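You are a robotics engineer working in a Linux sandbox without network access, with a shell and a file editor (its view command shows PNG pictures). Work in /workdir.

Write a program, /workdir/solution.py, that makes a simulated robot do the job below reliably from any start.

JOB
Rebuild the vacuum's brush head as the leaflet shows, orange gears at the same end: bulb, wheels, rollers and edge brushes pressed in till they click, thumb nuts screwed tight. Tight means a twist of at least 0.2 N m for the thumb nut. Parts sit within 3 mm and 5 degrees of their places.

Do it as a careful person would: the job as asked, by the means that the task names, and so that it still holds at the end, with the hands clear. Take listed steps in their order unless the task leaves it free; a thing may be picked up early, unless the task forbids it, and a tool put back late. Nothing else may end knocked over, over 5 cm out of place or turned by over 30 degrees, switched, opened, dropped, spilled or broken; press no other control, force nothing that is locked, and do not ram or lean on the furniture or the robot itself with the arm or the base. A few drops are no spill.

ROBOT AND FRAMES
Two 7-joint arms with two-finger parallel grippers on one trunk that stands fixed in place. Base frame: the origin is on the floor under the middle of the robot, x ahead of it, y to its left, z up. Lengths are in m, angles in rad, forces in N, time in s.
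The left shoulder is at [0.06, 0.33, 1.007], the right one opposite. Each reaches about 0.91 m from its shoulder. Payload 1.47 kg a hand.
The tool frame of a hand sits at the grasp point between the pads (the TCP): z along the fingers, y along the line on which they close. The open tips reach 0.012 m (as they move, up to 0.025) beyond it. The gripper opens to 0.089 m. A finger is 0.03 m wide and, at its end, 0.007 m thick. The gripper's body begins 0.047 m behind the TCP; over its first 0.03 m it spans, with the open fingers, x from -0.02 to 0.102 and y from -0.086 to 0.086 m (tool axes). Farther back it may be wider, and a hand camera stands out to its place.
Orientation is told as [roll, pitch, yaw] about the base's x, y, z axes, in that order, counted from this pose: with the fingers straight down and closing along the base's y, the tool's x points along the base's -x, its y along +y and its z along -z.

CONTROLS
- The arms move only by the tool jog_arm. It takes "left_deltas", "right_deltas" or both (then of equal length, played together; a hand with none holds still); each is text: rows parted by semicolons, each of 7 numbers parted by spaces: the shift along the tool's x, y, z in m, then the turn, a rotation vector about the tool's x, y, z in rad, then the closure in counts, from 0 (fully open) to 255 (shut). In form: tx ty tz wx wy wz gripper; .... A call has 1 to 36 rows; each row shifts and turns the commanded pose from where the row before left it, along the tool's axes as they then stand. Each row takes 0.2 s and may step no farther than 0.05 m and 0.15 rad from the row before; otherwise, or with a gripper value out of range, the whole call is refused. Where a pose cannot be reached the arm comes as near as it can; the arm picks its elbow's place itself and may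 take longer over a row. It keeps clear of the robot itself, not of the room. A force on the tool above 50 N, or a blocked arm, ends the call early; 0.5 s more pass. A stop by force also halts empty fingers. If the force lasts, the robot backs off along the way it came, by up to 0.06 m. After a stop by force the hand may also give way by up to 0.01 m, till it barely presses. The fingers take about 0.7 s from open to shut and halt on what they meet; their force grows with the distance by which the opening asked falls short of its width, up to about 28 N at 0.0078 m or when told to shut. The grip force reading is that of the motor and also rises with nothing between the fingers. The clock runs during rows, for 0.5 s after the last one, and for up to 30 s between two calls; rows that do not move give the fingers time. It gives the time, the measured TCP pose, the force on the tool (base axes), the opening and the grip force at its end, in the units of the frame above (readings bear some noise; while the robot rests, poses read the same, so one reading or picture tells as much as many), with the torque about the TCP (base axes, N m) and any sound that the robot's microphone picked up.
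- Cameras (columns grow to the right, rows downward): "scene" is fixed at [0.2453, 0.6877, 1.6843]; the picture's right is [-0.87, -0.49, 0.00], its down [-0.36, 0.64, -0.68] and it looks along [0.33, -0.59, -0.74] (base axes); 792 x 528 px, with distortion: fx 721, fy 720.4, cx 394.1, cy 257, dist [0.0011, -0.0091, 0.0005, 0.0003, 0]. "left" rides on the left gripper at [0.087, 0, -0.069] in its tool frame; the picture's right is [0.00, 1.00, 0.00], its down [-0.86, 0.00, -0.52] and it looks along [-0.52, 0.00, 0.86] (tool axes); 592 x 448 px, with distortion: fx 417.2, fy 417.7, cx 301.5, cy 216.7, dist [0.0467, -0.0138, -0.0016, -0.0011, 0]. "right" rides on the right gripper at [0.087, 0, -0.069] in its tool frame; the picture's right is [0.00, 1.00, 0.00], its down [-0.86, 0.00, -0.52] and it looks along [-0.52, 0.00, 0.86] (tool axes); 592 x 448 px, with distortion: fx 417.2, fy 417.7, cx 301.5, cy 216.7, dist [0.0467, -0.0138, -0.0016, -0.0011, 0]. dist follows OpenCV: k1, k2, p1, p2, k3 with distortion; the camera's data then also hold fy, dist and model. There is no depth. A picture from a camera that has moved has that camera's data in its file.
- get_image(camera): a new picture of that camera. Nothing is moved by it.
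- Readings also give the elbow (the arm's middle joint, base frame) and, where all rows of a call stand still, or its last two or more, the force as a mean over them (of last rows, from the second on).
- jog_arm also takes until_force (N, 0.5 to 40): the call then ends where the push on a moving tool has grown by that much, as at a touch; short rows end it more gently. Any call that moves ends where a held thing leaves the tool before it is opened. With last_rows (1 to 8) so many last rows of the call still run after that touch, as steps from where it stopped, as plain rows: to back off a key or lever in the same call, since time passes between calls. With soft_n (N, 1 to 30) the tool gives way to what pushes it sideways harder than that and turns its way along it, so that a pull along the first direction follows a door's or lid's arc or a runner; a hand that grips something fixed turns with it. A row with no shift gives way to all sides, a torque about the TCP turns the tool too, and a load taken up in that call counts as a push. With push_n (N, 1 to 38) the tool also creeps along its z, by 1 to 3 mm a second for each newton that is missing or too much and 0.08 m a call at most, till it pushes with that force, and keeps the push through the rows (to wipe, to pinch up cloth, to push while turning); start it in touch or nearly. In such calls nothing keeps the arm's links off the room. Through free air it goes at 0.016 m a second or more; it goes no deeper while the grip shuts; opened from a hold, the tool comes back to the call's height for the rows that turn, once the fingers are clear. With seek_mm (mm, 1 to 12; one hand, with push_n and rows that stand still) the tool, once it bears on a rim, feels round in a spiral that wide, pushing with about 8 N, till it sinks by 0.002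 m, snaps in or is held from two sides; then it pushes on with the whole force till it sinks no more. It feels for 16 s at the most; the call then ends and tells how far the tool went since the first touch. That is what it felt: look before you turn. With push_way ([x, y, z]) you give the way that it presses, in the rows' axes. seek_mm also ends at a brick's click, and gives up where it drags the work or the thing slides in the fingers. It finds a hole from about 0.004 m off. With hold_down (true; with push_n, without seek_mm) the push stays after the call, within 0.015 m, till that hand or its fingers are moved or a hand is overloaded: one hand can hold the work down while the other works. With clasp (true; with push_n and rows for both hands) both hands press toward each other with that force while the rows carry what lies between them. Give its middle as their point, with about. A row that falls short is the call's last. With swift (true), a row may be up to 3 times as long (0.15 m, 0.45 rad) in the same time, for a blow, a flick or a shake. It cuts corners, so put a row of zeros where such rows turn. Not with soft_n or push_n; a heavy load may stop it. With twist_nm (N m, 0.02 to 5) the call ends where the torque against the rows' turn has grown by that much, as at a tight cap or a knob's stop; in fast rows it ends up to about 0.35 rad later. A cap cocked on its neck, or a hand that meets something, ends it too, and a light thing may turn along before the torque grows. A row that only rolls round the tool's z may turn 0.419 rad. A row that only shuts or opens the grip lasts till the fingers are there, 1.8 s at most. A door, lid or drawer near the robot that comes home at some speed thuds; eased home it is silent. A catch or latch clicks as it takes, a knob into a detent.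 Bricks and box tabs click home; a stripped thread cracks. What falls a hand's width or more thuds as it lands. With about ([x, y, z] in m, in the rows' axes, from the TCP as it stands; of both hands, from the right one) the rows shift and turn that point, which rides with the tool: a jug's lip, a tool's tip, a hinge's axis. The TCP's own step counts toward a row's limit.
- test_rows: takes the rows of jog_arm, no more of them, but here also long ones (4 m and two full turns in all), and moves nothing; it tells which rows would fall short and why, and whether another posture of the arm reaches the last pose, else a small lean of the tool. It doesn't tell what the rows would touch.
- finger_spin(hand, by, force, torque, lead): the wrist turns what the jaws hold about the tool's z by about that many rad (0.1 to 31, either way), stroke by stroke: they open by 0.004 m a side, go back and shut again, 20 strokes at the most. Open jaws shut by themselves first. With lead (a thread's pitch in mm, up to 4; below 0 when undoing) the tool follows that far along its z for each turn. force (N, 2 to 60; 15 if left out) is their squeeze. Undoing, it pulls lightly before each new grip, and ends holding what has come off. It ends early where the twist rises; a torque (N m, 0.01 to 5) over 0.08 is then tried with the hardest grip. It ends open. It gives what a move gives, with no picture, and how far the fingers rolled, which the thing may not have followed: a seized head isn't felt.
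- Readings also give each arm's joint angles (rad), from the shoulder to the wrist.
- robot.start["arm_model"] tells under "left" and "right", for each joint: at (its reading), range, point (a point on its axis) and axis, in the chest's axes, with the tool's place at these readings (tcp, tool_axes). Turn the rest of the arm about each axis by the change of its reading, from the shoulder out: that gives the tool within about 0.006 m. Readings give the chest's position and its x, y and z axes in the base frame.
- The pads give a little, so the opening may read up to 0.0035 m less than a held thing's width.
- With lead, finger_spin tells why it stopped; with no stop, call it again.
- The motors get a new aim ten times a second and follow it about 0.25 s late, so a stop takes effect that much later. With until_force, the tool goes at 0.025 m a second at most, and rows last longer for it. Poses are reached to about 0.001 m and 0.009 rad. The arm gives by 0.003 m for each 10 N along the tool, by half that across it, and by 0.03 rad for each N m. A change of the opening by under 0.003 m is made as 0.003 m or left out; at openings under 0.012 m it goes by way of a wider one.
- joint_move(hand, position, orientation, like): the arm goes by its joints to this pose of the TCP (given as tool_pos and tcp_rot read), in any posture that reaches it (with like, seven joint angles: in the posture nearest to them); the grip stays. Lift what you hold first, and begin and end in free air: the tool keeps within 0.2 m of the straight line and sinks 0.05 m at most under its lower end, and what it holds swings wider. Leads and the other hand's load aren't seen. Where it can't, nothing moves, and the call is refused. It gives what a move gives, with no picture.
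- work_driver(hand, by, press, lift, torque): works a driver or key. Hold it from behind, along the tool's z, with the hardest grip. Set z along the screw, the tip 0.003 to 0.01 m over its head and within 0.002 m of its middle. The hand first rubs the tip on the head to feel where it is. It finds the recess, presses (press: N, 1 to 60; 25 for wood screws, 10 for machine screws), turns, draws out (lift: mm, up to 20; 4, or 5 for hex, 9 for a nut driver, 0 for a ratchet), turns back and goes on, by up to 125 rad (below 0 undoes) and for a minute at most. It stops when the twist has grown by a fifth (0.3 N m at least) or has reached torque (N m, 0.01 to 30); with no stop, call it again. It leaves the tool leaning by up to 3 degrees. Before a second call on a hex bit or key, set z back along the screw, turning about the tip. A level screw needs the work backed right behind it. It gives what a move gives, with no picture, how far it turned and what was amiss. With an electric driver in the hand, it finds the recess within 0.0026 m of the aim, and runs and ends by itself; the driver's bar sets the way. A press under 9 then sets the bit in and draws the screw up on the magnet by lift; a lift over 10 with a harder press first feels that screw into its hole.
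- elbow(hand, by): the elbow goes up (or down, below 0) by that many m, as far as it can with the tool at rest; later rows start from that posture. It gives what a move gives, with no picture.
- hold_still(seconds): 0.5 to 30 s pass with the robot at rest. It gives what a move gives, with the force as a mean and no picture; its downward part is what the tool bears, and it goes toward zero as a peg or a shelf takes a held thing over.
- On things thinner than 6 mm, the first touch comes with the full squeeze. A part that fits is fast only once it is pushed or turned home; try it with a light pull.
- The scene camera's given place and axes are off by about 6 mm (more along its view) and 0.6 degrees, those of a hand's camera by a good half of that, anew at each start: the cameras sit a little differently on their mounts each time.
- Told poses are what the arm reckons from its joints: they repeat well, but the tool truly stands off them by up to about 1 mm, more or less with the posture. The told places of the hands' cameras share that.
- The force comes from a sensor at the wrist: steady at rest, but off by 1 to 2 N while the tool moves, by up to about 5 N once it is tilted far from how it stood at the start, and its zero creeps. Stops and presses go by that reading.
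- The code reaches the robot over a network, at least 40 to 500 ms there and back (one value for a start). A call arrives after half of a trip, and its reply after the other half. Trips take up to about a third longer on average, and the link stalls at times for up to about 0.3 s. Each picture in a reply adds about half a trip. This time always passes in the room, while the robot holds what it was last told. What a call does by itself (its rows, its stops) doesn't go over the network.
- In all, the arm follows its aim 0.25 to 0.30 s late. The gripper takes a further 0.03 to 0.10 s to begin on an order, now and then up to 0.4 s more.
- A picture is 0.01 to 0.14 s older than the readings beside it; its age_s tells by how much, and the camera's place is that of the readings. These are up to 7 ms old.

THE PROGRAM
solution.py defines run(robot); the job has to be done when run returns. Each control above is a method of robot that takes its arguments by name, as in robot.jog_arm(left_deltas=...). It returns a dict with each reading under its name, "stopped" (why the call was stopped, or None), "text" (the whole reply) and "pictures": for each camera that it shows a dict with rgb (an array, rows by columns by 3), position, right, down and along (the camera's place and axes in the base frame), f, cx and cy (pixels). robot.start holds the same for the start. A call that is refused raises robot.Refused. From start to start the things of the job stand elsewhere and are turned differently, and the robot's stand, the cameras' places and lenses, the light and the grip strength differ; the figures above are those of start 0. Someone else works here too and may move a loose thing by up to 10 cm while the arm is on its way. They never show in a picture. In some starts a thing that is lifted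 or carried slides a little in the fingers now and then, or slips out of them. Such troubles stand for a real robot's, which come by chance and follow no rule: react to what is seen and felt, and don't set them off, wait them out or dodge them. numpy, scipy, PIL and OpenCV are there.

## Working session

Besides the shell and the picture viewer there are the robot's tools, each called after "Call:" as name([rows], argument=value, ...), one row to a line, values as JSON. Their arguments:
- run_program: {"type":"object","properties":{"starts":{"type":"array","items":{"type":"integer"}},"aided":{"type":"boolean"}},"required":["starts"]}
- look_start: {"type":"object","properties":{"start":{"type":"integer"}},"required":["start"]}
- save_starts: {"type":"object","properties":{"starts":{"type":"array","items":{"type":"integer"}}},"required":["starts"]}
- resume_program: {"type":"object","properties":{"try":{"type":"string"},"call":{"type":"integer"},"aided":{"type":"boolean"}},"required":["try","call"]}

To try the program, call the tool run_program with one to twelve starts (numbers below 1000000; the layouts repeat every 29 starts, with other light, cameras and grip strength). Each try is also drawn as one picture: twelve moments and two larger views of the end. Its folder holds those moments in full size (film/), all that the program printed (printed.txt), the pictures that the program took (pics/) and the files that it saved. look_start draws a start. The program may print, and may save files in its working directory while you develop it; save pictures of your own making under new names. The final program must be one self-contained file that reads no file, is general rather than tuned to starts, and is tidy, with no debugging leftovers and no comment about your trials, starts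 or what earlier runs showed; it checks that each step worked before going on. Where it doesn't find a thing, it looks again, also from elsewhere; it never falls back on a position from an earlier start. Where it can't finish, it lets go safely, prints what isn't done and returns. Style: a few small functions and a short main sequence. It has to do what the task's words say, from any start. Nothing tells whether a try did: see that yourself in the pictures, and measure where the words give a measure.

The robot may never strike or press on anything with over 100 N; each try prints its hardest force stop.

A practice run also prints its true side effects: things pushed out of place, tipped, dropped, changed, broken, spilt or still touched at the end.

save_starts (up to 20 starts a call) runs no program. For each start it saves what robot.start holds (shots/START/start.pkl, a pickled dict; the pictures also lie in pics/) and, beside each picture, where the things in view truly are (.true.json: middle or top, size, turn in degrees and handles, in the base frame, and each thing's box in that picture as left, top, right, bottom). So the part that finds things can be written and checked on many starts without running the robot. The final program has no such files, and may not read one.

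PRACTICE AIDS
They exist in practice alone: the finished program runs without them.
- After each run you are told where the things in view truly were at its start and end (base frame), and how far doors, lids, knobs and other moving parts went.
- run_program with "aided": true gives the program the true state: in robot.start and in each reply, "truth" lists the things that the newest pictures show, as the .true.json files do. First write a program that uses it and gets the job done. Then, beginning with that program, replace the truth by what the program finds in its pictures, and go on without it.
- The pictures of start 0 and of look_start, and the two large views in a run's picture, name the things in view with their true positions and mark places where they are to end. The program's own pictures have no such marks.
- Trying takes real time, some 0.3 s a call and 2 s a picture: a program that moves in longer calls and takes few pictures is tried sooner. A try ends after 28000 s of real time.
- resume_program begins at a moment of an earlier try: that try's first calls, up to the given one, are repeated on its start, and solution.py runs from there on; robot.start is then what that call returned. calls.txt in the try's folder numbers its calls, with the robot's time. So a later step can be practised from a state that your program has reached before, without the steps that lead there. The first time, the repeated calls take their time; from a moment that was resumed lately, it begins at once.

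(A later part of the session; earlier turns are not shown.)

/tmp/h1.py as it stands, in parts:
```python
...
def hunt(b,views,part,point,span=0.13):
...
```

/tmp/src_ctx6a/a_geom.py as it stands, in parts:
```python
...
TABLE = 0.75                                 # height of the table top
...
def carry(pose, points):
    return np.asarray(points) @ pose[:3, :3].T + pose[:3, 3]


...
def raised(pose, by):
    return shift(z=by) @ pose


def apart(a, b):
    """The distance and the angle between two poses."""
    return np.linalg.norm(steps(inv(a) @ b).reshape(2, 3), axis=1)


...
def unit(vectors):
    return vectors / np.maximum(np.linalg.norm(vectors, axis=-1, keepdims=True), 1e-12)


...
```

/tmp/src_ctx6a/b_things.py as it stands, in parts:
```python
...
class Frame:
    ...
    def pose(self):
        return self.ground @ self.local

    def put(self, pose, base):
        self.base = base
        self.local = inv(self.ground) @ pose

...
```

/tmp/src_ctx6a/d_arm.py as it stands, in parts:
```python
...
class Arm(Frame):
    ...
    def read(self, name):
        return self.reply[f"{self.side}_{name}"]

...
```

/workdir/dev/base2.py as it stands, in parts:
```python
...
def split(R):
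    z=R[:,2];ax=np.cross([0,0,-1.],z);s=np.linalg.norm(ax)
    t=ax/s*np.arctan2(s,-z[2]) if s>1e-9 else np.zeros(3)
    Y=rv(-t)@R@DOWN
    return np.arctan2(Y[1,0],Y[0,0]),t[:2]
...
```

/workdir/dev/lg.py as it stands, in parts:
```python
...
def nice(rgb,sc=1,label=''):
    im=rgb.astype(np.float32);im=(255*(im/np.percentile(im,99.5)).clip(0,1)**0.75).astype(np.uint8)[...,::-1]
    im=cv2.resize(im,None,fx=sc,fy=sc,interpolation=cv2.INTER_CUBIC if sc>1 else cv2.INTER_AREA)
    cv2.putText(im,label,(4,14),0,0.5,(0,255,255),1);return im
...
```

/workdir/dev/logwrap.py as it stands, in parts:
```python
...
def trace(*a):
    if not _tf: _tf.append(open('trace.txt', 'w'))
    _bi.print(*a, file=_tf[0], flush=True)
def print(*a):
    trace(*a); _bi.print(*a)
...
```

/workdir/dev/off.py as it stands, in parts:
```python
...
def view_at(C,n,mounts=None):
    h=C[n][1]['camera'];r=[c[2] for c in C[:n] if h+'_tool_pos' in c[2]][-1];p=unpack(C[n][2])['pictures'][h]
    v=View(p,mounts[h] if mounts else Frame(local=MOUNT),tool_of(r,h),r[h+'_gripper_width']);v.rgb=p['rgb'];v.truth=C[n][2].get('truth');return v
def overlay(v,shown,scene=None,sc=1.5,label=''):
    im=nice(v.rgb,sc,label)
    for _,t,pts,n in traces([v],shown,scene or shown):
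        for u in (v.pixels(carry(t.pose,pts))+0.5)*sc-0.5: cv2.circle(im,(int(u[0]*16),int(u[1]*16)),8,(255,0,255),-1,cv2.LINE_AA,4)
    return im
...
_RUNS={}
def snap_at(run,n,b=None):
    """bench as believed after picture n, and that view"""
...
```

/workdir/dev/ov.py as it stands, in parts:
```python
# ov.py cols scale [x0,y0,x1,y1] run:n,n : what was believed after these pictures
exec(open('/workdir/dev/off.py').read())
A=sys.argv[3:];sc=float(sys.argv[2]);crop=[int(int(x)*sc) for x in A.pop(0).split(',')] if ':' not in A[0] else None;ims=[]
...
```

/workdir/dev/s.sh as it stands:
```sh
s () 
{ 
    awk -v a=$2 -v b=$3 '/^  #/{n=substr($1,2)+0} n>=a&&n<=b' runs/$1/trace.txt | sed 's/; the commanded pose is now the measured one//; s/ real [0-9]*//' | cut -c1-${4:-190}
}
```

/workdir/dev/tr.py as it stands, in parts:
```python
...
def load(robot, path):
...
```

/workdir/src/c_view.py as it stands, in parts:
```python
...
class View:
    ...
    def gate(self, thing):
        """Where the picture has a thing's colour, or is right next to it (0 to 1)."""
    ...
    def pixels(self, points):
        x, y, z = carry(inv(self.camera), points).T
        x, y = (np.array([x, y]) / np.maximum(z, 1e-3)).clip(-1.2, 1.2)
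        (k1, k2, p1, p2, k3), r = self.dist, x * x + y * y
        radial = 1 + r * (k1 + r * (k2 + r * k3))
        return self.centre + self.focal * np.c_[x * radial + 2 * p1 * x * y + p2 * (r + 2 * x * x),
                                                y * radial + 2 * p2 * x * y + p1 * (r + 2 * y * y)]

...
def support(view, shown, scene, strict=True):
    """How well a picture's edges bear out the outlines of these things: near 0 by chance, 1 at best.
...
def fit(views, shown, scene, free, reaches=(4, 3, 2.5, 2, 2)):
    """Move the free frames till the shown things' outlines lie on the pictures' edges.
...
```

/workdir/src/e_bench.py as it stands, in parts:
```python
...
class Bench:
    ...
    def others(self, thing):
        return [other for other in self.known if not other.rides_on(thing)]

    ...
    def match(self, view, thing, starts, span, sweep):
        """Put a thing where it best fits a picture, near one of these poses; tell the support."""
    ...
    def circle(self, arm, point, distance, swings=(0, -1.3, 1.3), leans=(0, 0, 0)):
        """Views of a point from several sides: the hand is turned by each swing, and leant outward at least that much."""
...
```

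View /workdir/view/a.png

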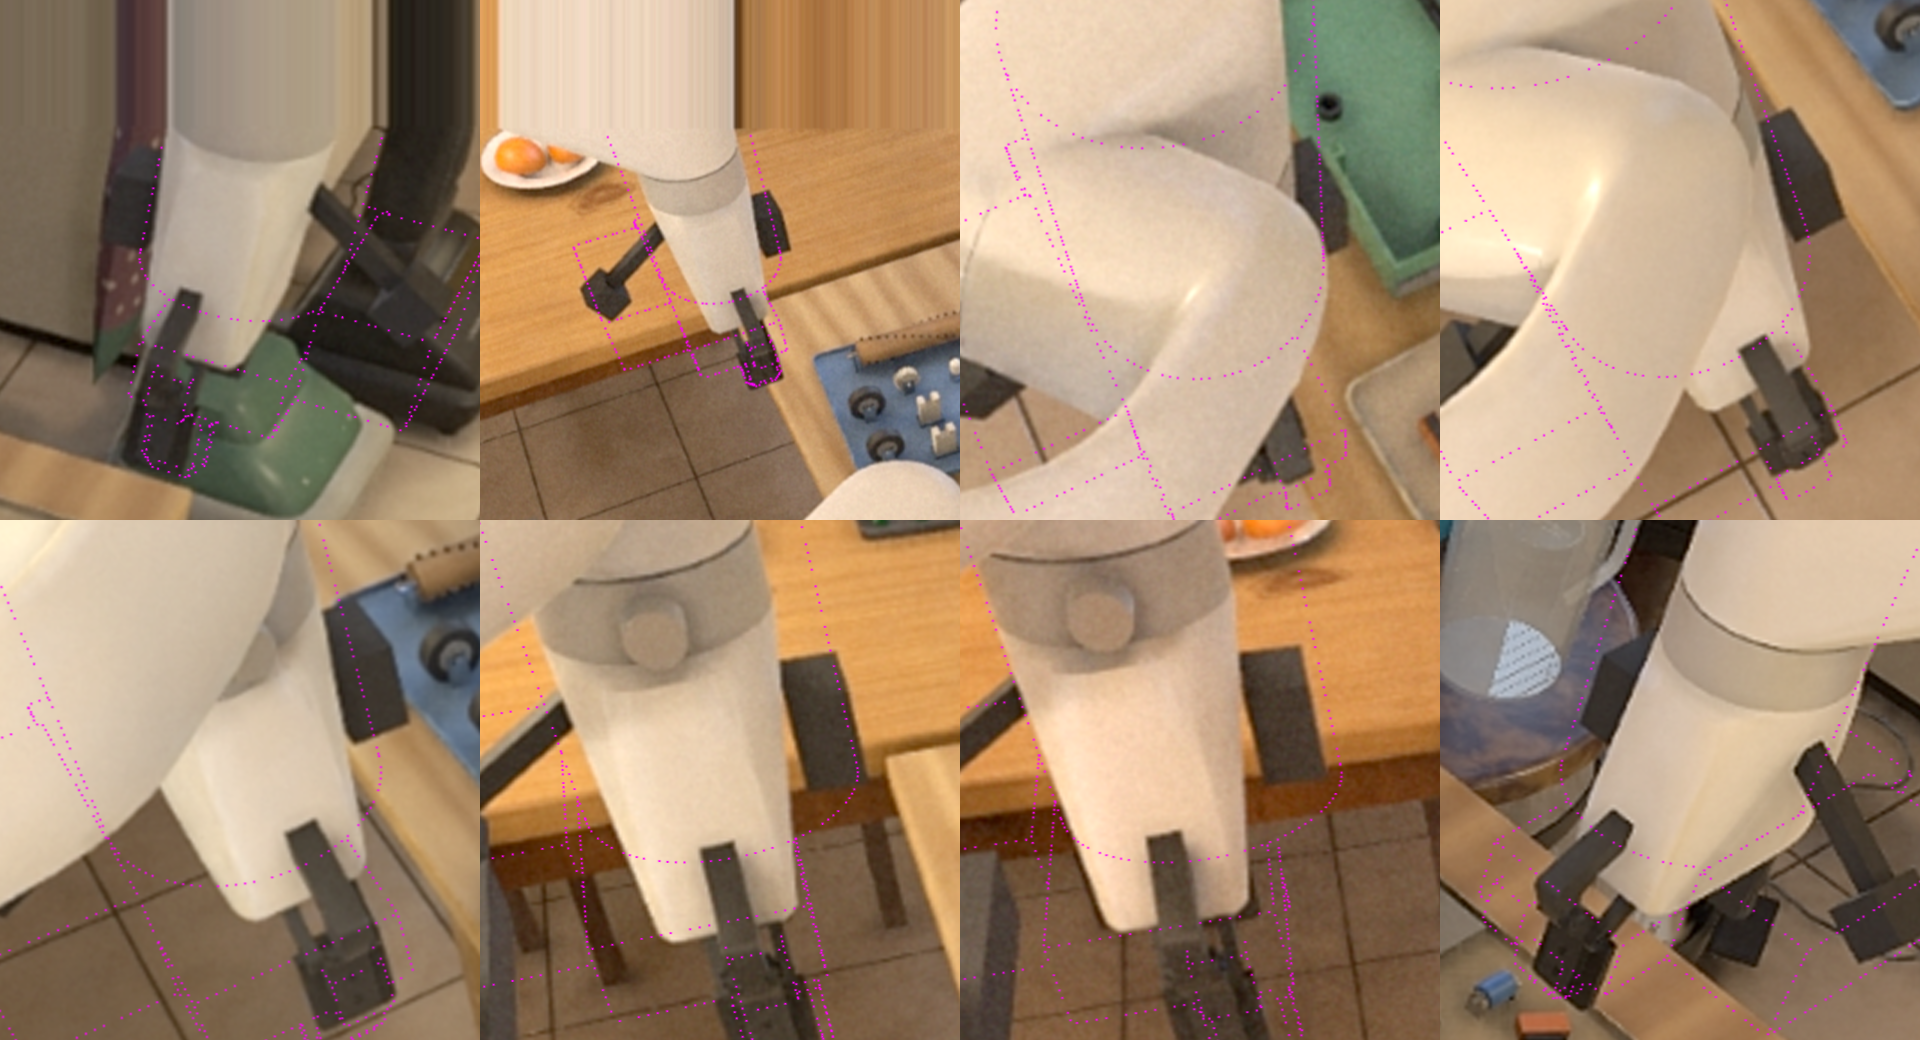

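```bash
cd /workdir; export OMP_NUM_THREADS=1; python3 dev/brief.py 018_start101 018_start104 | cut -c1-420; . dev/s.sh; grep -n "held" runs/018_start101/trace.txt | cut -c1-100 | head -70
```

```text
===== 018_start101

33 circuit board t79: s.00 WIDE#70(tray 0.62) WIDE#70(board 0.00) WIDE#72(board 0.55) L? >#72 Mishap: no hand can take the circuit board to its place. >#72 Mishap: no hand can take the circuit board to its place. >#72 Mishap: no hand can take the circuit board to its place. >#72 Mishap: no hand can take the circuit board to its place. >#72 Mishap: no hand can take the circuit board to its place. >#72 Mishap: no hand 
72 bulb t192: s.67 L H2.2 s.73(0.6) I SNAP31.2 s.76(0.0) I
97 idler gear t238: s.42 Lt11 h#105t11 h#107t11 H0.4 s.41(0.3) It11
113 bearing block t270: s.53 L H1.1 s.58(0.1) I
129 bearing block t299: s.68 L H-0.6 s.61(0.4) I
145 motor t332: s.51 Lt11 h#153t11 h#155t11 H-0.3 s.41(0.5) It11
161 lens t363: s.26 WIDE#165(tray 0.57) WIDE#165(lens 0.27) WIDE#167(lens 0.49) L s.36 WIDE#171(tray 0.59) WIDE#171(lens 0.37) L s.35 WIDE#175(tray 0.59) WIDE#175(lens 0.38) L? s.10 WIDE#179(tray 0.57) WIDE#179(lens 0.29) WIDE#181(lens 0.43) L s.37 WIDE#185(tray 0.57) WIDE#185(lens 0.39) L >#185 lens is never where it was last seen. s.36 WIDE#189(tray 0.57) WIDE#189(lens 0.40) L? s.14 WIDE#193(tray 0.56) WIDE#193(len
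227 brush roll t604: s.80 Lt11 h#235t11 h#237t11 H-0.8 s.61(4.4) s.62(2.9) It11
245 rear wheel t639: s.54 Lt11 h#253[1.2,1.5,-6.2]t12 h#255[0.7,0.3,-7.4]t12 H6.9 r6.9 H6.9 r6.8 H6.8 r6.7 H6.7 >#266 rear wheel would not go into its seat. h#270[1.2,0.8,-6.2]t12 h#272[1.8,0.6,-6.0]t13 H6.2 r6.1 H6.1 r6.0 H6.0 r6.1 H6.1 >#283 rear wheel would not go into its seat. h#287[1.5,1.2,-6.0]t12 h#289[1.2,1.7,-6.8]t12 H5.8 r5.7 H5.8 r5.6 H5.7 r5.6 H5.6 >#300 rear wheel would not go into its seat. h#304[1.7,0
376 rear wheel t984: s.46 Lt11 h#385t12 low#385(shell 0.02) WIDE#385(shell 0.09) WIDE#388(shell 0.12) WIDE#390(shell 0.13) WIDE#392(shell 0.08) >#392 shell is nowhere to be seen. h#395t12 low#395(shell 0.02) WIDE#395(shell 0.09) WIDE#398(shell 0.12) WIDE#400(shell 0.13) WIDE#402(shell 0.09) >#402 shell is nowhere to be seen. h#405t12 low#405(shell 0.02) WIDE#405(shell 0.05) #406THUD LEFT#406 >#406 left arm was stoppe
496 sole plate t1436: low#499(shell 0.01) WIDE#499(shell 0.04) WIDE#501(shell 0.06) WIDE#504(shell 0.12) WIDE#507(shell 0.04) WIDE#510(shell 0.12) WIDE#513(shell 0.06) WIDE#516(shell 0.09) >#516 shell is nowhere to be seen. low#519(shell 0.01) WIDE#519(shell 0.04) WIDE#521(shell 0.07) WIDE#525(shell 0.12) WIDE#528(shell 0.04) WIDE#531(shell 0.13) WIDE#534(shell 0.04) WIDE#537(shell 0.08) >#537 shell is nowhere to be 
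===== 018_start104

33 circuit board t90: s.03 WIDE#70(tray 0.63) WIDE#70(board 0.05) WIDE#72(board 0.00) WIDE#74(board 0.03) WIDE#76(board 0.14) WIDE#80(board 0.00) WIDE#82(board 0.11) WIDE#84(board 0.00) >#84 circuit board is nowhere to be seen. s.00 WIDE#89(tray 0.64) WIDE#89(board 0.00) WIDE#91(board 0.05) WIDE#93(board 0.02) WIDE#95(board 0.13) WIDE#98(board 0.33) WIDE#100(board 0.09) WIDE#102(board 0.00) >#102 circuit board is now
213 bulb t819: s.62 L H0.7 s.75(0.9) I SNAP36.7 s.75(0.1) I
240 idler gear t875: s.47 Lt11 h#248t11 h#250t11 H0.2 s.47(0.1) It11
256 bearing block t912: s.55 L H12.9 r2.3 H2.3 s.59(0.3) I
275 bearing block t954: s.66 L H-0.4 s.59(0.4) I
291 motor t989: s.44 Lt11 LEFT#298 >#298 left arm was stopped on its way: stopped in row 4 (left hand s.15 WIDE#301(motor 0.57) Lt11 s.40 Lt11 h#309t12 h#311t12 H1.0 s.42(0.1) It11
317 lens t1047: s.44 L H38.9 r0.6 H0.6 s.56(0.3) I
336 brush roll t1091: s.79 Lt11 h#344t11 h#346t11 H-0.4 s.65(5.7) s.68(2.9) It11
354 rear wheel t1132: s.62 Lt11 h#362t11 h#364t11 H0.1 s.51(0.4) It11 SNAP13.2 s.50(0.1) It10
377 rear wheel t1189: s.57 Lt11 h#385t11 h#387t12 H1.2 s.61(0.3) I[-0.3,0.6,2.2]t11 SNAP15.1 s.60(0.2) I[-0.0,0.7,2.5]t19
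400 sole plate t1242: s.63 L H0.0 s.60(1.9) I
428 front roller t1308: s.52 L? SNAP-0.5 H0.9 s.55(0.1) I?
444 front roller t1345: s.53 Lt11 h#452[-0.1,-0.4,-2.2]t11 h#454[-0.2,-1.0,-2.5]t11 H4.3 SNAP3.9 r4.5 H4.5 s.58(0.4) It11
463 squeegee t1390: s.36 L[-1.7,-0.5,-2.5] h#471[-0.5,-1.5,-2.1] h#473[-0.3,-1.5,-2.3] H11.7 r11.0 H10.3 r7.0 H6.6 r6.0 H6.2 >#484 squeegee would not go into its seat. h#488t5 h#490t5 H6.6 r6.3 H6.4 r6.8 H6.1 r6.2 H6.4 >#501 squeegee would not go into its seat. h#505[0.3,-2.1,0.4]t7 h#507[-0.5,-3.0,-0.6]t7 H6.3 r4.9 H4.9 r4.5 H4.8 r3.6 H3.9 >#518 squeegee would not go into its seat. h#522[-0.3,-2.3,1.2]t6 h#524t6 H6.
573 edge brush t1667: s.66 L H1.3 s.49(0.3) I SNAP30.0 low#598(shell 0.38) s.52(1.5) I
598 edge brush t1726: s.57 L? SPARE s.62 L? H0.4 SPARE s.67 L? H0.2 s.70 L? s.70 L? H0.4 s.59(0.2) I? SNAP30.1 s.56(0.3) I?
655 trays t1852: >#688 The brush head is rebuilt. end t1935 #690
202:    held bulb true [0.9, 0.8, -1.6] yaw -130.0 tilt 0
206:    held bulb true [0.7, 0.7, -1.1] yaw -130.0 tilt 0
245:    held idler gear true [1.4, 0.8, -0.5] yaw 89.0 tilt 11
249:    held idler gear true [0.9, 1.2, 0.3] yaw 89.0 tilt 11
276:    held bearing block true [1.4, 1.5, 0.2] yaw -90.0 tilt 1
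280:    held bearing block true [0.5, 1.1, -0.5] yaw -90.0 tilt 1
307:    held bearing block true [0.6, 1.3, 0.6] yaw 90.0 tilt 1
311:    held bearing block true [1.2, 1.5, -0.3] yaw 90.0 tilt 1
338:    held motor true [0.7, -9.1, 0.3] yaw -90.0 tilt 11
342:    held motor true [1.2, -8.8, 0.1] yaw -90.0 tilt 11
492:    held lens true [1.0, 0.4, 0.7] yaw 90.0 tilt 0
496:    held lens true [0.7, 0.6, 0.6] yaw 90.0 tilt 0
523:    held brush roll true [0.7, 1.9, 0.2] yaw -90.0 tilt 11
527:    held brush roll true [0.7, 2.0, 0.7] yaw -90.0 tilt 11
558:    held rear wheel true [1.2, 1.5, -6.2] yaw 90.0 tilt 12
562:    held rear wheel true [0.7, 0.3, -7.4] yaw 90.0 tilt 12
589:    held rear wheel true [1.2, 0.8, -6.2] yaw 90.0 tilt 12
593:    held rear wheel true [1.8, 0.6, -6.0] yaw 90.0 tilt 13
620:    held rear wheel true [1.5, 1.2, -6.0] yaw 90.0 tilt 12
624:    held rear wheel true [1.2, 1.7, -6.8] yaw 90.0 tilt 12
651:    held rear wheel true [1.7, 0.7, -5.0] yaw 89.0 tilt 12
655:    held rear wheel true [1.6, 0.8, -6.1] yaw 89.0 tilt 12
682:    held rear wheel true [1.1, 0.4, -5.3] yaw 90.0 tilt 12
686:    held rear wheel true [1.4, 1.3, -5.0] yaw 90.0 tilt 13
713:    held rear wheel true [1.4, 0.9, -5.1] yaw 89.0 tilt 12
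717:    held rear wheel true [2.0, 1.7, -5.8] yaw 89.0 tilt 12
758:    held rear wheel true [1.0, -3.0, -0.4] yaw 89.0 tilt 22
777:  #375 t982 jog_a R  [585.7, -158.9, 173.3] [0.2, -0.1, -48.3] F [-0.6, 0.1, 0.6] T [-0.01, -0.0
778:Mishap: the right arm was stopped on its way: stopped in row 18 (right hand): the held thing lef
806:    held rear wheel true [0.9, 0.7, 0.7] yaw -90.0 tilt 12
826:    held rear wheel true [0.8, 1.6, -0.0] yaw -90.0 tilt 12
846:    held rear wheel true [0.4, 0.8, 0.9] yaw -90.0 tilt 12
849:  #406 t1133 jog_a L  [531.8, 295.5, 192.1] [0.1, 0.2, 180.0] F [0.2, 0.3, 0.3] T [-0.05, 0.01, 
850:Mishap: the left arm was stopped on its way: stopped in row 6 (left hand): the held thing left t
```

```bash
cd /workdir; export OMP_NUM_THREADS=1; cat > /tmp/g1.py <<'E'
exec(open('/workdir/dev/off.py').read())
import re
def in_hand(view,part,scene):
    start,res=part.pose,[]
    for sink in np.arange(-0.004,0.0125,0.002):
        part.put(raised(start,-sink),part.base)
        fit([view],[part],scene,{part:(0.5,0.5,2,0.5,2,0.5)})
        res.append((support(view,[part],scene,STRICT),part.pose))
    s0=max([s for s,p in res if apart(p,start)[0]<0.0025],default=0)
    s,p=max(res,key=lambda r:r[0]);part.put(start,part.base)
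    return s0,s,(p-start)[:3,3]*1e3
STRICT=int(sys.argv[1])
for run in sys.argv[2:]:
    n=0;b=None;last=None
    for l in open(f'/workdir/runs/{run}/trace.txt'):
        m=re.match(r'  #(\d+) pic',l)
        if m: n=int(m[1])
        m=re.match(r'    held (.*) true (\[.*?\])',l)
        if m:
            if last and n-last[1]<3: last=(m[1],n);continue
            if last and last[0]==m[1] and n-last[1]<17 and n>275 and run.endswith('101'): last=(m[1],n);continue
            last=(m[1],n)
            b,v=snap_at(run,n,b);P=[p for p in b.parts if p.base in b.arms]
            if not P: continue
            p=P[0];a=in_hand(v,p,b.known);p0=p.pose;p.put(raised(p0,0.007),p.base);c=in_hand(v,p,b.known)
            print(run[-3:],n,'%-14s'%m[1],'true z %5.1f'%eval(m[2])[2],' nominal %.2f best %.2f dz %5.1f'%(a[0],a[1],a[2][2]),' | slid: %.2f %.2f dz %5.1f'%(c[0],c[1],c[2][2]),flush=True)
E
(python3 /tmp/g1.py 0 018_start101 018_start103 > /tmp/o0 2>&1 & python3 /tmp/g1.py 0 018_start102 018_start104 > /tmp/o1 2>&1; wait); cat /tmp/o0 /tmp/o1 | sort -k3,4 -s
```

```text
101 121 bearing block  true z   0.2  nominal 0.67 best 0.67 dz  -0.1  | slid: 0.58 0.60 dz  -6.0
101 137 bearing block  true z   0.6  nominal 0.54 best 0.54 dz  -0.0  | slid: 0.22 0.57 dz  -6.5
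103 144 bearing block  true z   0.4  nominal 0.65 best 0.65 dz   0.2  | slid: 0.57 0.69 dz  -6.4
103 160 bearing block  true z   1.4  nominal 0.44 best 0.44 dz   0.5  | slid: 0.18 0.48 dz  -5.8
102 126 bearing block  true z  -0.1  nominal 0.65 best 0.65 dz  -0.4  | slid: 0.53 0.65 dz  -7.5
102 142 bearing block  true z   0.1  nominal 0.51 best 0.51 dz   0.3  | slid: 0.17 0.51 dz  -6.9
104 264 bearing block  true z   1.6  nominal 0.72 best 0.72 dz  -0.3  | slid: 0.57 0.71 dz  -7.6
104 283 bearing block  true z   0.8  nominal 0.56 best 0.56 dz  -0.2  | slid: 0.18 0.56 dz  -7.3
101 235 brush roll     true z   0.2  nominal 0.64 best 0.64 dz  -0.1  | slid: 0.01 0.64 dz  -7.1
103 209 brush roll     true z   0.6  nominal 0.65 best 0.65 dz   0.2  | slid: 0.05 0.64 dz  -6.9
102 193 brush roll     true z   0.8  nominal 0.68 best 0.68 dz   0.0  | slid: 0.03 0.69 dz  -7.3
104 344 brush roll     true z   1.8  nominal 0.70 best 0.70 dz  -0.9  | slid: 0.03 0.67 dz  -7.5
101 80 bulb           true z  -1.6  nominal 0.32 best 0.32 dz  -2.0  | slid: 0.12 0.32 dz  -8.3
103 99 bulb           true z   0.1  nominal 0.25 best 0.25 dz   1.4  | slid: 0.12 0.25 dz  -5.9
102 82 bulb           true z   0.4  nominal 0.19 best 0.19 dz  -0.1  | slid: 0.09 0.18 dz  -5.9
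104 222 bulb           true z   0.5  nominal 0.27 best 0.27 dz  -0.3  | slid: 0.11 0.27 dz  -5.5
103 374 edge brush     true z -104.6  nominal 0.58 best 0.58 dz  -1.2  | slid: 0.11 0.59 dz  -8.0
103 412 edge brush     true z   1.6  nominal 0.62 best 0.62 dz  -0.5  | slid: 0.20 0.65 dz  -8.2
103 426 edge brush     true z  -1.0  nominal 0.66 best 0.66 dz  -0.3  | slid: 0.36 0.67 dz  -8.4
103 442 edge brush     true z   0.6  nominal 0.68 best 0.68 dz  -0.5  | slid: 0.16 0.67 dz  -8.1
102 349 edge brush     true z   0.8  nominal 0.63 best 0.63 dz  -0.1  | slid: 0.13 0.62 dz  -7.4
102 373 edge brush     true z -93.2  nominal 0.68 best 0.68 dz  -0.4  | slid: 0.20 0.72 dz  -7.5
104 581 edge brush     true z  -0.0  nominal 0.64 best 0.64 dz   0.1  | slid: 0.11 0.67 dz  -6.5
104 608 edge brush     true z -27.0  nominal 0.72 best 0.72 dz   0.2  | slid: 0.18 0.69 dz  -6.7
104 622 edge brush     true z -30.7  nominal 0.34 best 0.58 dz  -3.4  | slid: 0.16 0.56 dz -11.5
104 638 edge brush     true z -92.0  nominal 0.76 best 0.76 dz   1.5  | slid: 0.19 0.76 dz  -5.6
103 305 front roller   true z -114.0  nominal 0.37 best 0.37 dz  -0.3  | slid: 0.03 0.36 dz  -7.3
103 330 front roller   true z   0.8  nominal 0.39 best 0.41 dz   2.7  | slid: 0.04 0.41 dz  -4.1
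102 289 front roller   true z -114.1  nominal 0.42 best 0.42 dz   2.3  | slid: 0.07 0.41 dz  -4.6
102 314 front roller   true z   2.0  nominal 0.46 best 0.46 dz   0.3  | slid: 0.08 0.48 dz  -6.9
104 436 front roller   true z -116.2  nominal 0.38 best 0.42 dz   2.9  | slid: 0.06 0.42 dz  -4.0
104 452 front roller   true z  -2.2  nominal 0.50 best 0.50 dz  -0.7  | slid: -0.01 0.50 dz  -7.6
101 105 idler gear     true z  -0.5  nominal 0.09 best 0.09 dz  -0.2  | slid: 0.08 0.15 dz  -6.2
103 128 idler gear     true z   0.8  nominal 0.10 best 0.10 dz  -1.7  | slid: 0.06 0.09 dz  -7.6
102 110 idler gear     true z   0.7  nominal 0.14 best 0.14 dz  -1.6  | slid: 0.07 0.13 dz  -7.7
104 248 idler gear     true z  -0.9  nominal 0.13 best 0.13 dz  -1.7  | slid: 0.03 0.16 dz  -8.1
101 219 lens           true z   0.7  nominal 0.90 best 0.90 dz   0.1  | slid: 0.81 0.90 dz  -6.5
103 193 lens           true z   0.8  nominal 0.85 best 0.85 dz   2.1  | slid: 0.79 0.86 dz  -4.2
102 174 lens           true z  -0.3  nominal 0.82 best 0.82 dz   1.7  | slid: 0.77 0.83 dz  -6.0
104 325 lens           true z   0.5  nominal 0.84 best 0.84 dz  -0.6  | slid: 0.79 0.84 dz  -6.4
101 153 motor          true z   0.3  nominal 0.63 best 0.63 dz  -1.6  | slid: 0.12 0.64 dz  -8.4
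103 177 motor          true z   0.9  nominal 0.56 best 0.56 dz  -0.9  | slid: 0.10 0.55 dz  -8.2
102 158 motor          true z   0.3  nominal 0.52 best 0.52 dz  -0.9  | slid: 0.07 0.52 dz  -8.0
104 309 motor          true z  -0.2  nominal 0.41 best 0.41 dz  -1.9  | slid: 0.06 0.43 dz  -8.7
101 253 rear wheel     true z  -6.2  nominal 0.47 best 0.51 dz  -5.4  | slid: 0.44 0.51 dz -12.3
101 270 rear wheel     true z  -6.2  nominal 0.44 best 0.52 dz  -6.3  | slid: 0.42 0.50 dz -12.1
101 365 rear wheel     true z  -0.4  nominal 0.38 best 0.38 dz  -1.4  | slid: 0.32 0.36 dz  -8.0
101 385 rear wheel     true z   0.7  nominal 0.78 best 0.78 dz   1.1  | slid: 0.49 0.79 dz  -6.0
103 229 rear wheel     true z   0.9  nominal 0.37 best 0.37 dz   0.0  | slid: 0.28 0.36 dz  -7.6
103 254 rear wheel     true z   0.8  nominal 0.58 best 0.58 dz   1.2  | slid: 0.36 0.57 dz  -5.9
102 213 rear wheel     true z  -0.4  nominal 0.43 best 0.43 dz   0.3  | slid: 0.33 0.43 dz  -6.6
102 238 rear wheel     true z  -0.0  nominal 0.64 best 0.64 dz   1.4  | slid: 0.42 0.64 dz  -5.6
104 362 rear wheel     true z   0.9  nominal 0.40 best 0.40 dz  -0.3  | slid: 0.36 0.40 dz  -7.2
104 385 rear wheel     true z  -0.0  nominal 0.64 best 0.64 dz   0.1  | slid: 0.43 0.60 dz  -6.2
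103 289 sole plate     true z   9.0  nominal 0.60 best 0.60 dz  -0.2  | slid: 0.26 0.58 dz  -7.4
102 273 sole plate     true z   8.8  nominal 0.65 best 0.65 dz  -0.5  | slid: 0.33 0.63 dz  -7.6
104 420 sole plate     true z   7.5  nominal 0.71 best 0.71 dz   2.1  | slid: 0.46 0.60 dz  -3.8
103 358 squeegee       true z   2.0  nominal 0.78 best 0.80 dz   3.3  | slid: 0.73 0.80 dz  -6.5
102 330 squeegee       true z   0.5  nominal 0.85 best 0.85 dz   1.7  | slid: 0.80 0.87 dz  -4.4
104 471 squeegee       true z  -2.1  nominal 0.81 best 0.81 dz   0.2  | slid: 0.73 0.80 dz  -9.1
104 488 squeegee       true z  -1.0  nominal 0.75 best 0.79 dz  -7.4  | slid: 0.76 0.78 dz -11.8
104 505 squeegee       true z   0.4  nominal 0.74 best 0.79 dz  -4.1  | slid: 0.75 0.79 dz -11.8
104 522 squeegee       true z   1.2  nominal 0.76 best 0.77 dz  -3.7  | slid: 0.76 0.78 dz -11.6
104 539 squeegee       true z   0.4  nominal 0.76 best 0.79 dz  -5.0  | slid: 0.80 0.80 dz  -0.3
104 556 squeegee       true z   2.1  nominal 0.77 best 0.77 dz  -5.1  | slid: 0.79 0.79 dz  -2.4
```

```bash
cd /workdir; export OMP_NUM_THREADS=1; cp -r src /tmp/src_ctx7a; cat > /tmp/h2.py <<'E'
exec(open('/workdir/dev/off.py').read())
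D=pickle.load(open('/workdir/dev/drops.pkl','rb'))
ims=[]
for i in (3,17,19,25,27,30,0,9):
    d=D[i];b,v=snap_at(d['run'],d['pics'][-1]);C=_RUNS[d['run']][0];M={a.side:a.mount for a in b.arms}
    V=[view_at(C,n,M) for n in d['pics']];part=b.parts[d['k']]
    point=carry(V[1].camera,unit(np.array([0,-.1,1]))*(0.19+part.shape.radius))
    T={tuple(t['centre']):t for v in V for t in v.truth if part.name.split()[-1] in t['name'] and 'tray' not in t['name']}
    print(i,part.name,'point',point.round(3),[(np.round((np.array(c)-point)*1e3).tolist(),t['tilt']) for c,t in T.items()])
    im=nice(V[1].rgb,0.8,str(i))
    for c in T: cv2.circle(im,tuple((V[1].pixels([c])[0]*.8).astype(int).tolist()),22,(255,0,255),1)
    ims.append(im)
cv2.imwrite('/workdir/view/a.png',np.vstack([np.hstack(ims[i:i+4]) for i in range(0,len(ims),4)]))
E
python3 /tmp/h2.py
```

```text
3 front roller point [ 0.56 -0.21  0.75] [([-35.0, -137.0, 15.0], 64)]
17 circuit board point [0.64 0.03 0.78] [([4.0, -5.0, 2.0], 123)]
19 idler gear point [0.53 0.36 0.76] [([5.0, -1.0, 3.0], 62)]
25 rear wheel point [0.64 0.18 0.79] [([5.0, -2.0, 4.0], 29), ([-66.0, -51.0, -12.0], 11)]
27 circuit board point [0.54 0.13 0.76] [([-3.0, 4.0, -4.0], 90)]
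30 bearing block point [0.56 0.08 0.78] [([14.0, 295.0, -5.0], 0), ([-4.0, 6.0, -5.0], 0)]
0 thumb nut point [ 0.58 -0.31  0.75] [([-106.0, 495.0, -741.0], 0)]
9 bearing block point [0.57 0.33 0.78] [([1.0, 1.0, -3.0], 0), ([151.0, -58.0, -17.0], 90)]
```

View /workdir/view/a.png

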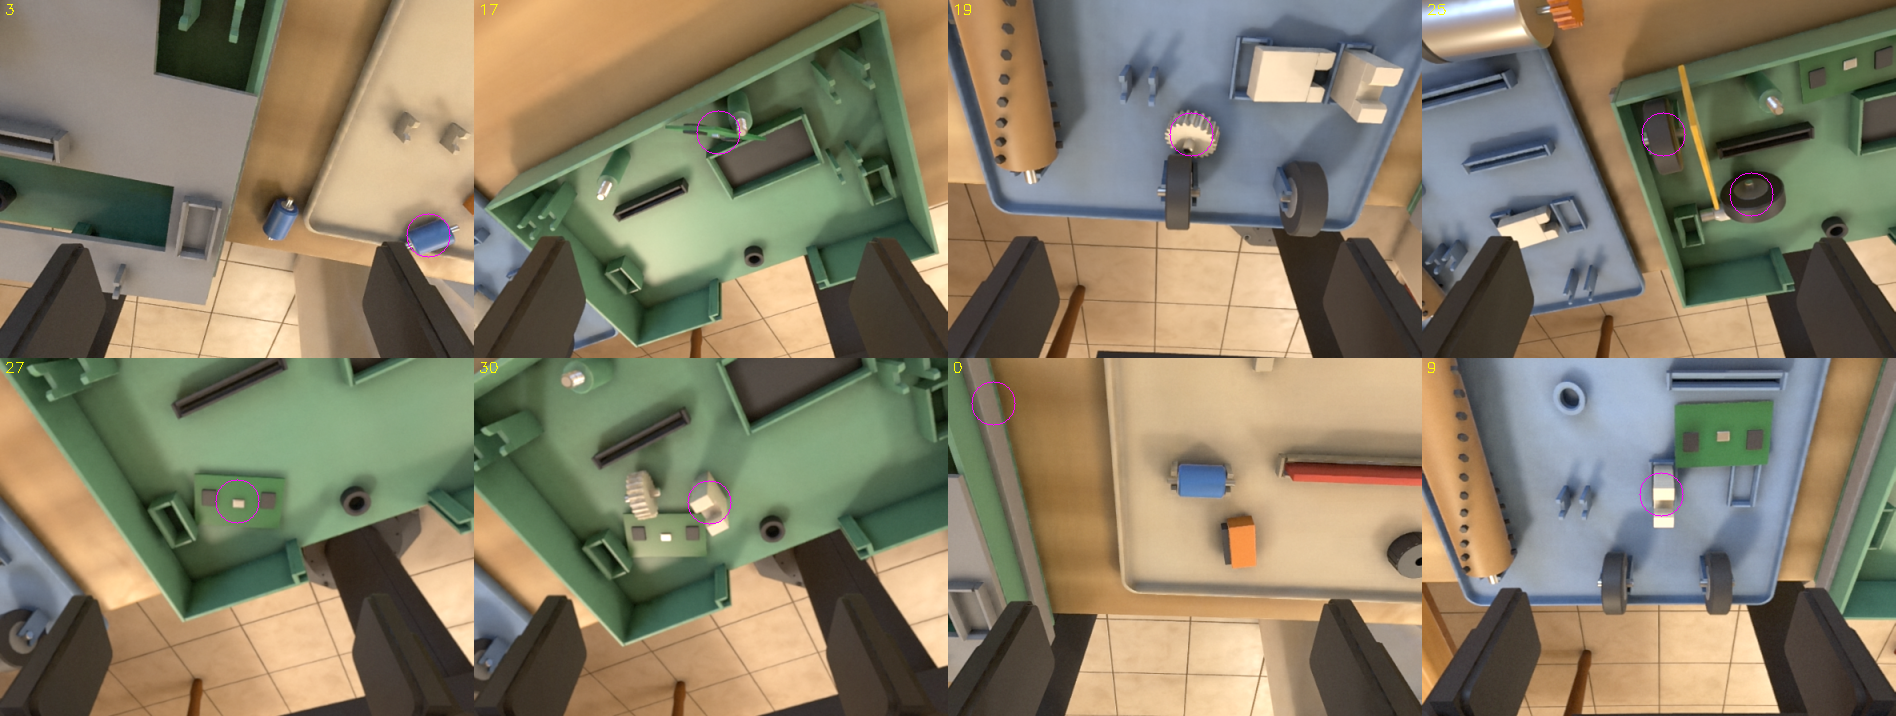

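```bash
cd /workdir; export OMP_NUM_THREADS=1; cat > /tmp/h3.py <<'E'
import sys;argv=sys.argv;sys.argv=['x']
exec(open('/tmp/h1.py').read())
ims=[];ims2=[]
for i in (17,19,25,27,30,7):
    d=D[i];b,v=snap_at(d['run'],d['pics'][-1]);C=_RUNS[d['run']][0];M={a.side:a.mount for a in b.arms}
    V=[view_at(C,n,M) for n in d['pics'][1:]];part=b.parts[d['k']]
    point=carry(V[0].camera,unit(np.array([0,-.1,1]))*(0.19+part.shape.radius));point[2]=TABLE+0.04
    R,k,info=hunt(b,V,part,point,0.008 if i!=7 else 0.09)
    print(i,part.name,'%.2f'%R[k][0],np.array(R[k][2]),'rank',k,info,'low %.1f'%(1e3*(carry(part.pose,part.shape.skin)[:,2].min()-TABLE)),[round(support(v,[part],b.others(part)+[part],False),2) for v in V],flush=True)
    u=V[0].pixels([part.pose[:3,3]])[0];sc=2.2
    ims.append(cv2.getRectSubPix(overlay(V[0],[part],b.others(part)+[part],sc),(320,300),tuple(map(float,u*sc))))
    ims2.append(cv2.getRectSubPix(cv2.resize((V[0].rgb[...,::-1]*V[0].gate(part)[...,None]).astype(np.uint8),None,fx=sc,fy=sc),(320,300),tuple(map(float,u*sc))))
cv2.imwrite('/workdir/view/a.png',np.vstack([np.hstack(ims),np.hstack(ims2)]))
E
python3 /tmp/h3.py
```

```text
17 circuit board 0.44 [0.15 0.49 0.39] rank 1 (162, 4860, 17, 4) low 6.5 [np.float64(0.57), np.float64(0.56), np.float64(0.44)]
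19 idler gear 0.28 [0.27 0.29 0.18] rank 1 (6, 108, 1, 4) low 4.6 [np.float64(0.3), np.float64(0.3), np.float64(0.2)]
25 rear wheel 0.47 [0.36 0.22 0.59] rank 6 (8, 208, 1, 5) low 21.6 [np.float64(0.39), np.float64(0.28), np.float64(0.61)]
27 circuit board 0.55 [0.64 0.46 0.43] rank 10 (162, 4860, 19, 4) low -0.3 [np.float64(0.64), np.float64(0.47), np.float64(0.45)]
30 bearing block 0.59 [0.57 0.6  0.52] rank 9 (120, 3120, 9, 4) low 3.3 [np.float64(0.6), np.float64(0.63), np.float64(0.54)]
7 bulb 0.62 [0.62 0.08 0.62] rank 5 (11, 198, 2, 3) low -8.0 [np.float64(0.62), np.float64(0.15), np.float64(0.65)]
```

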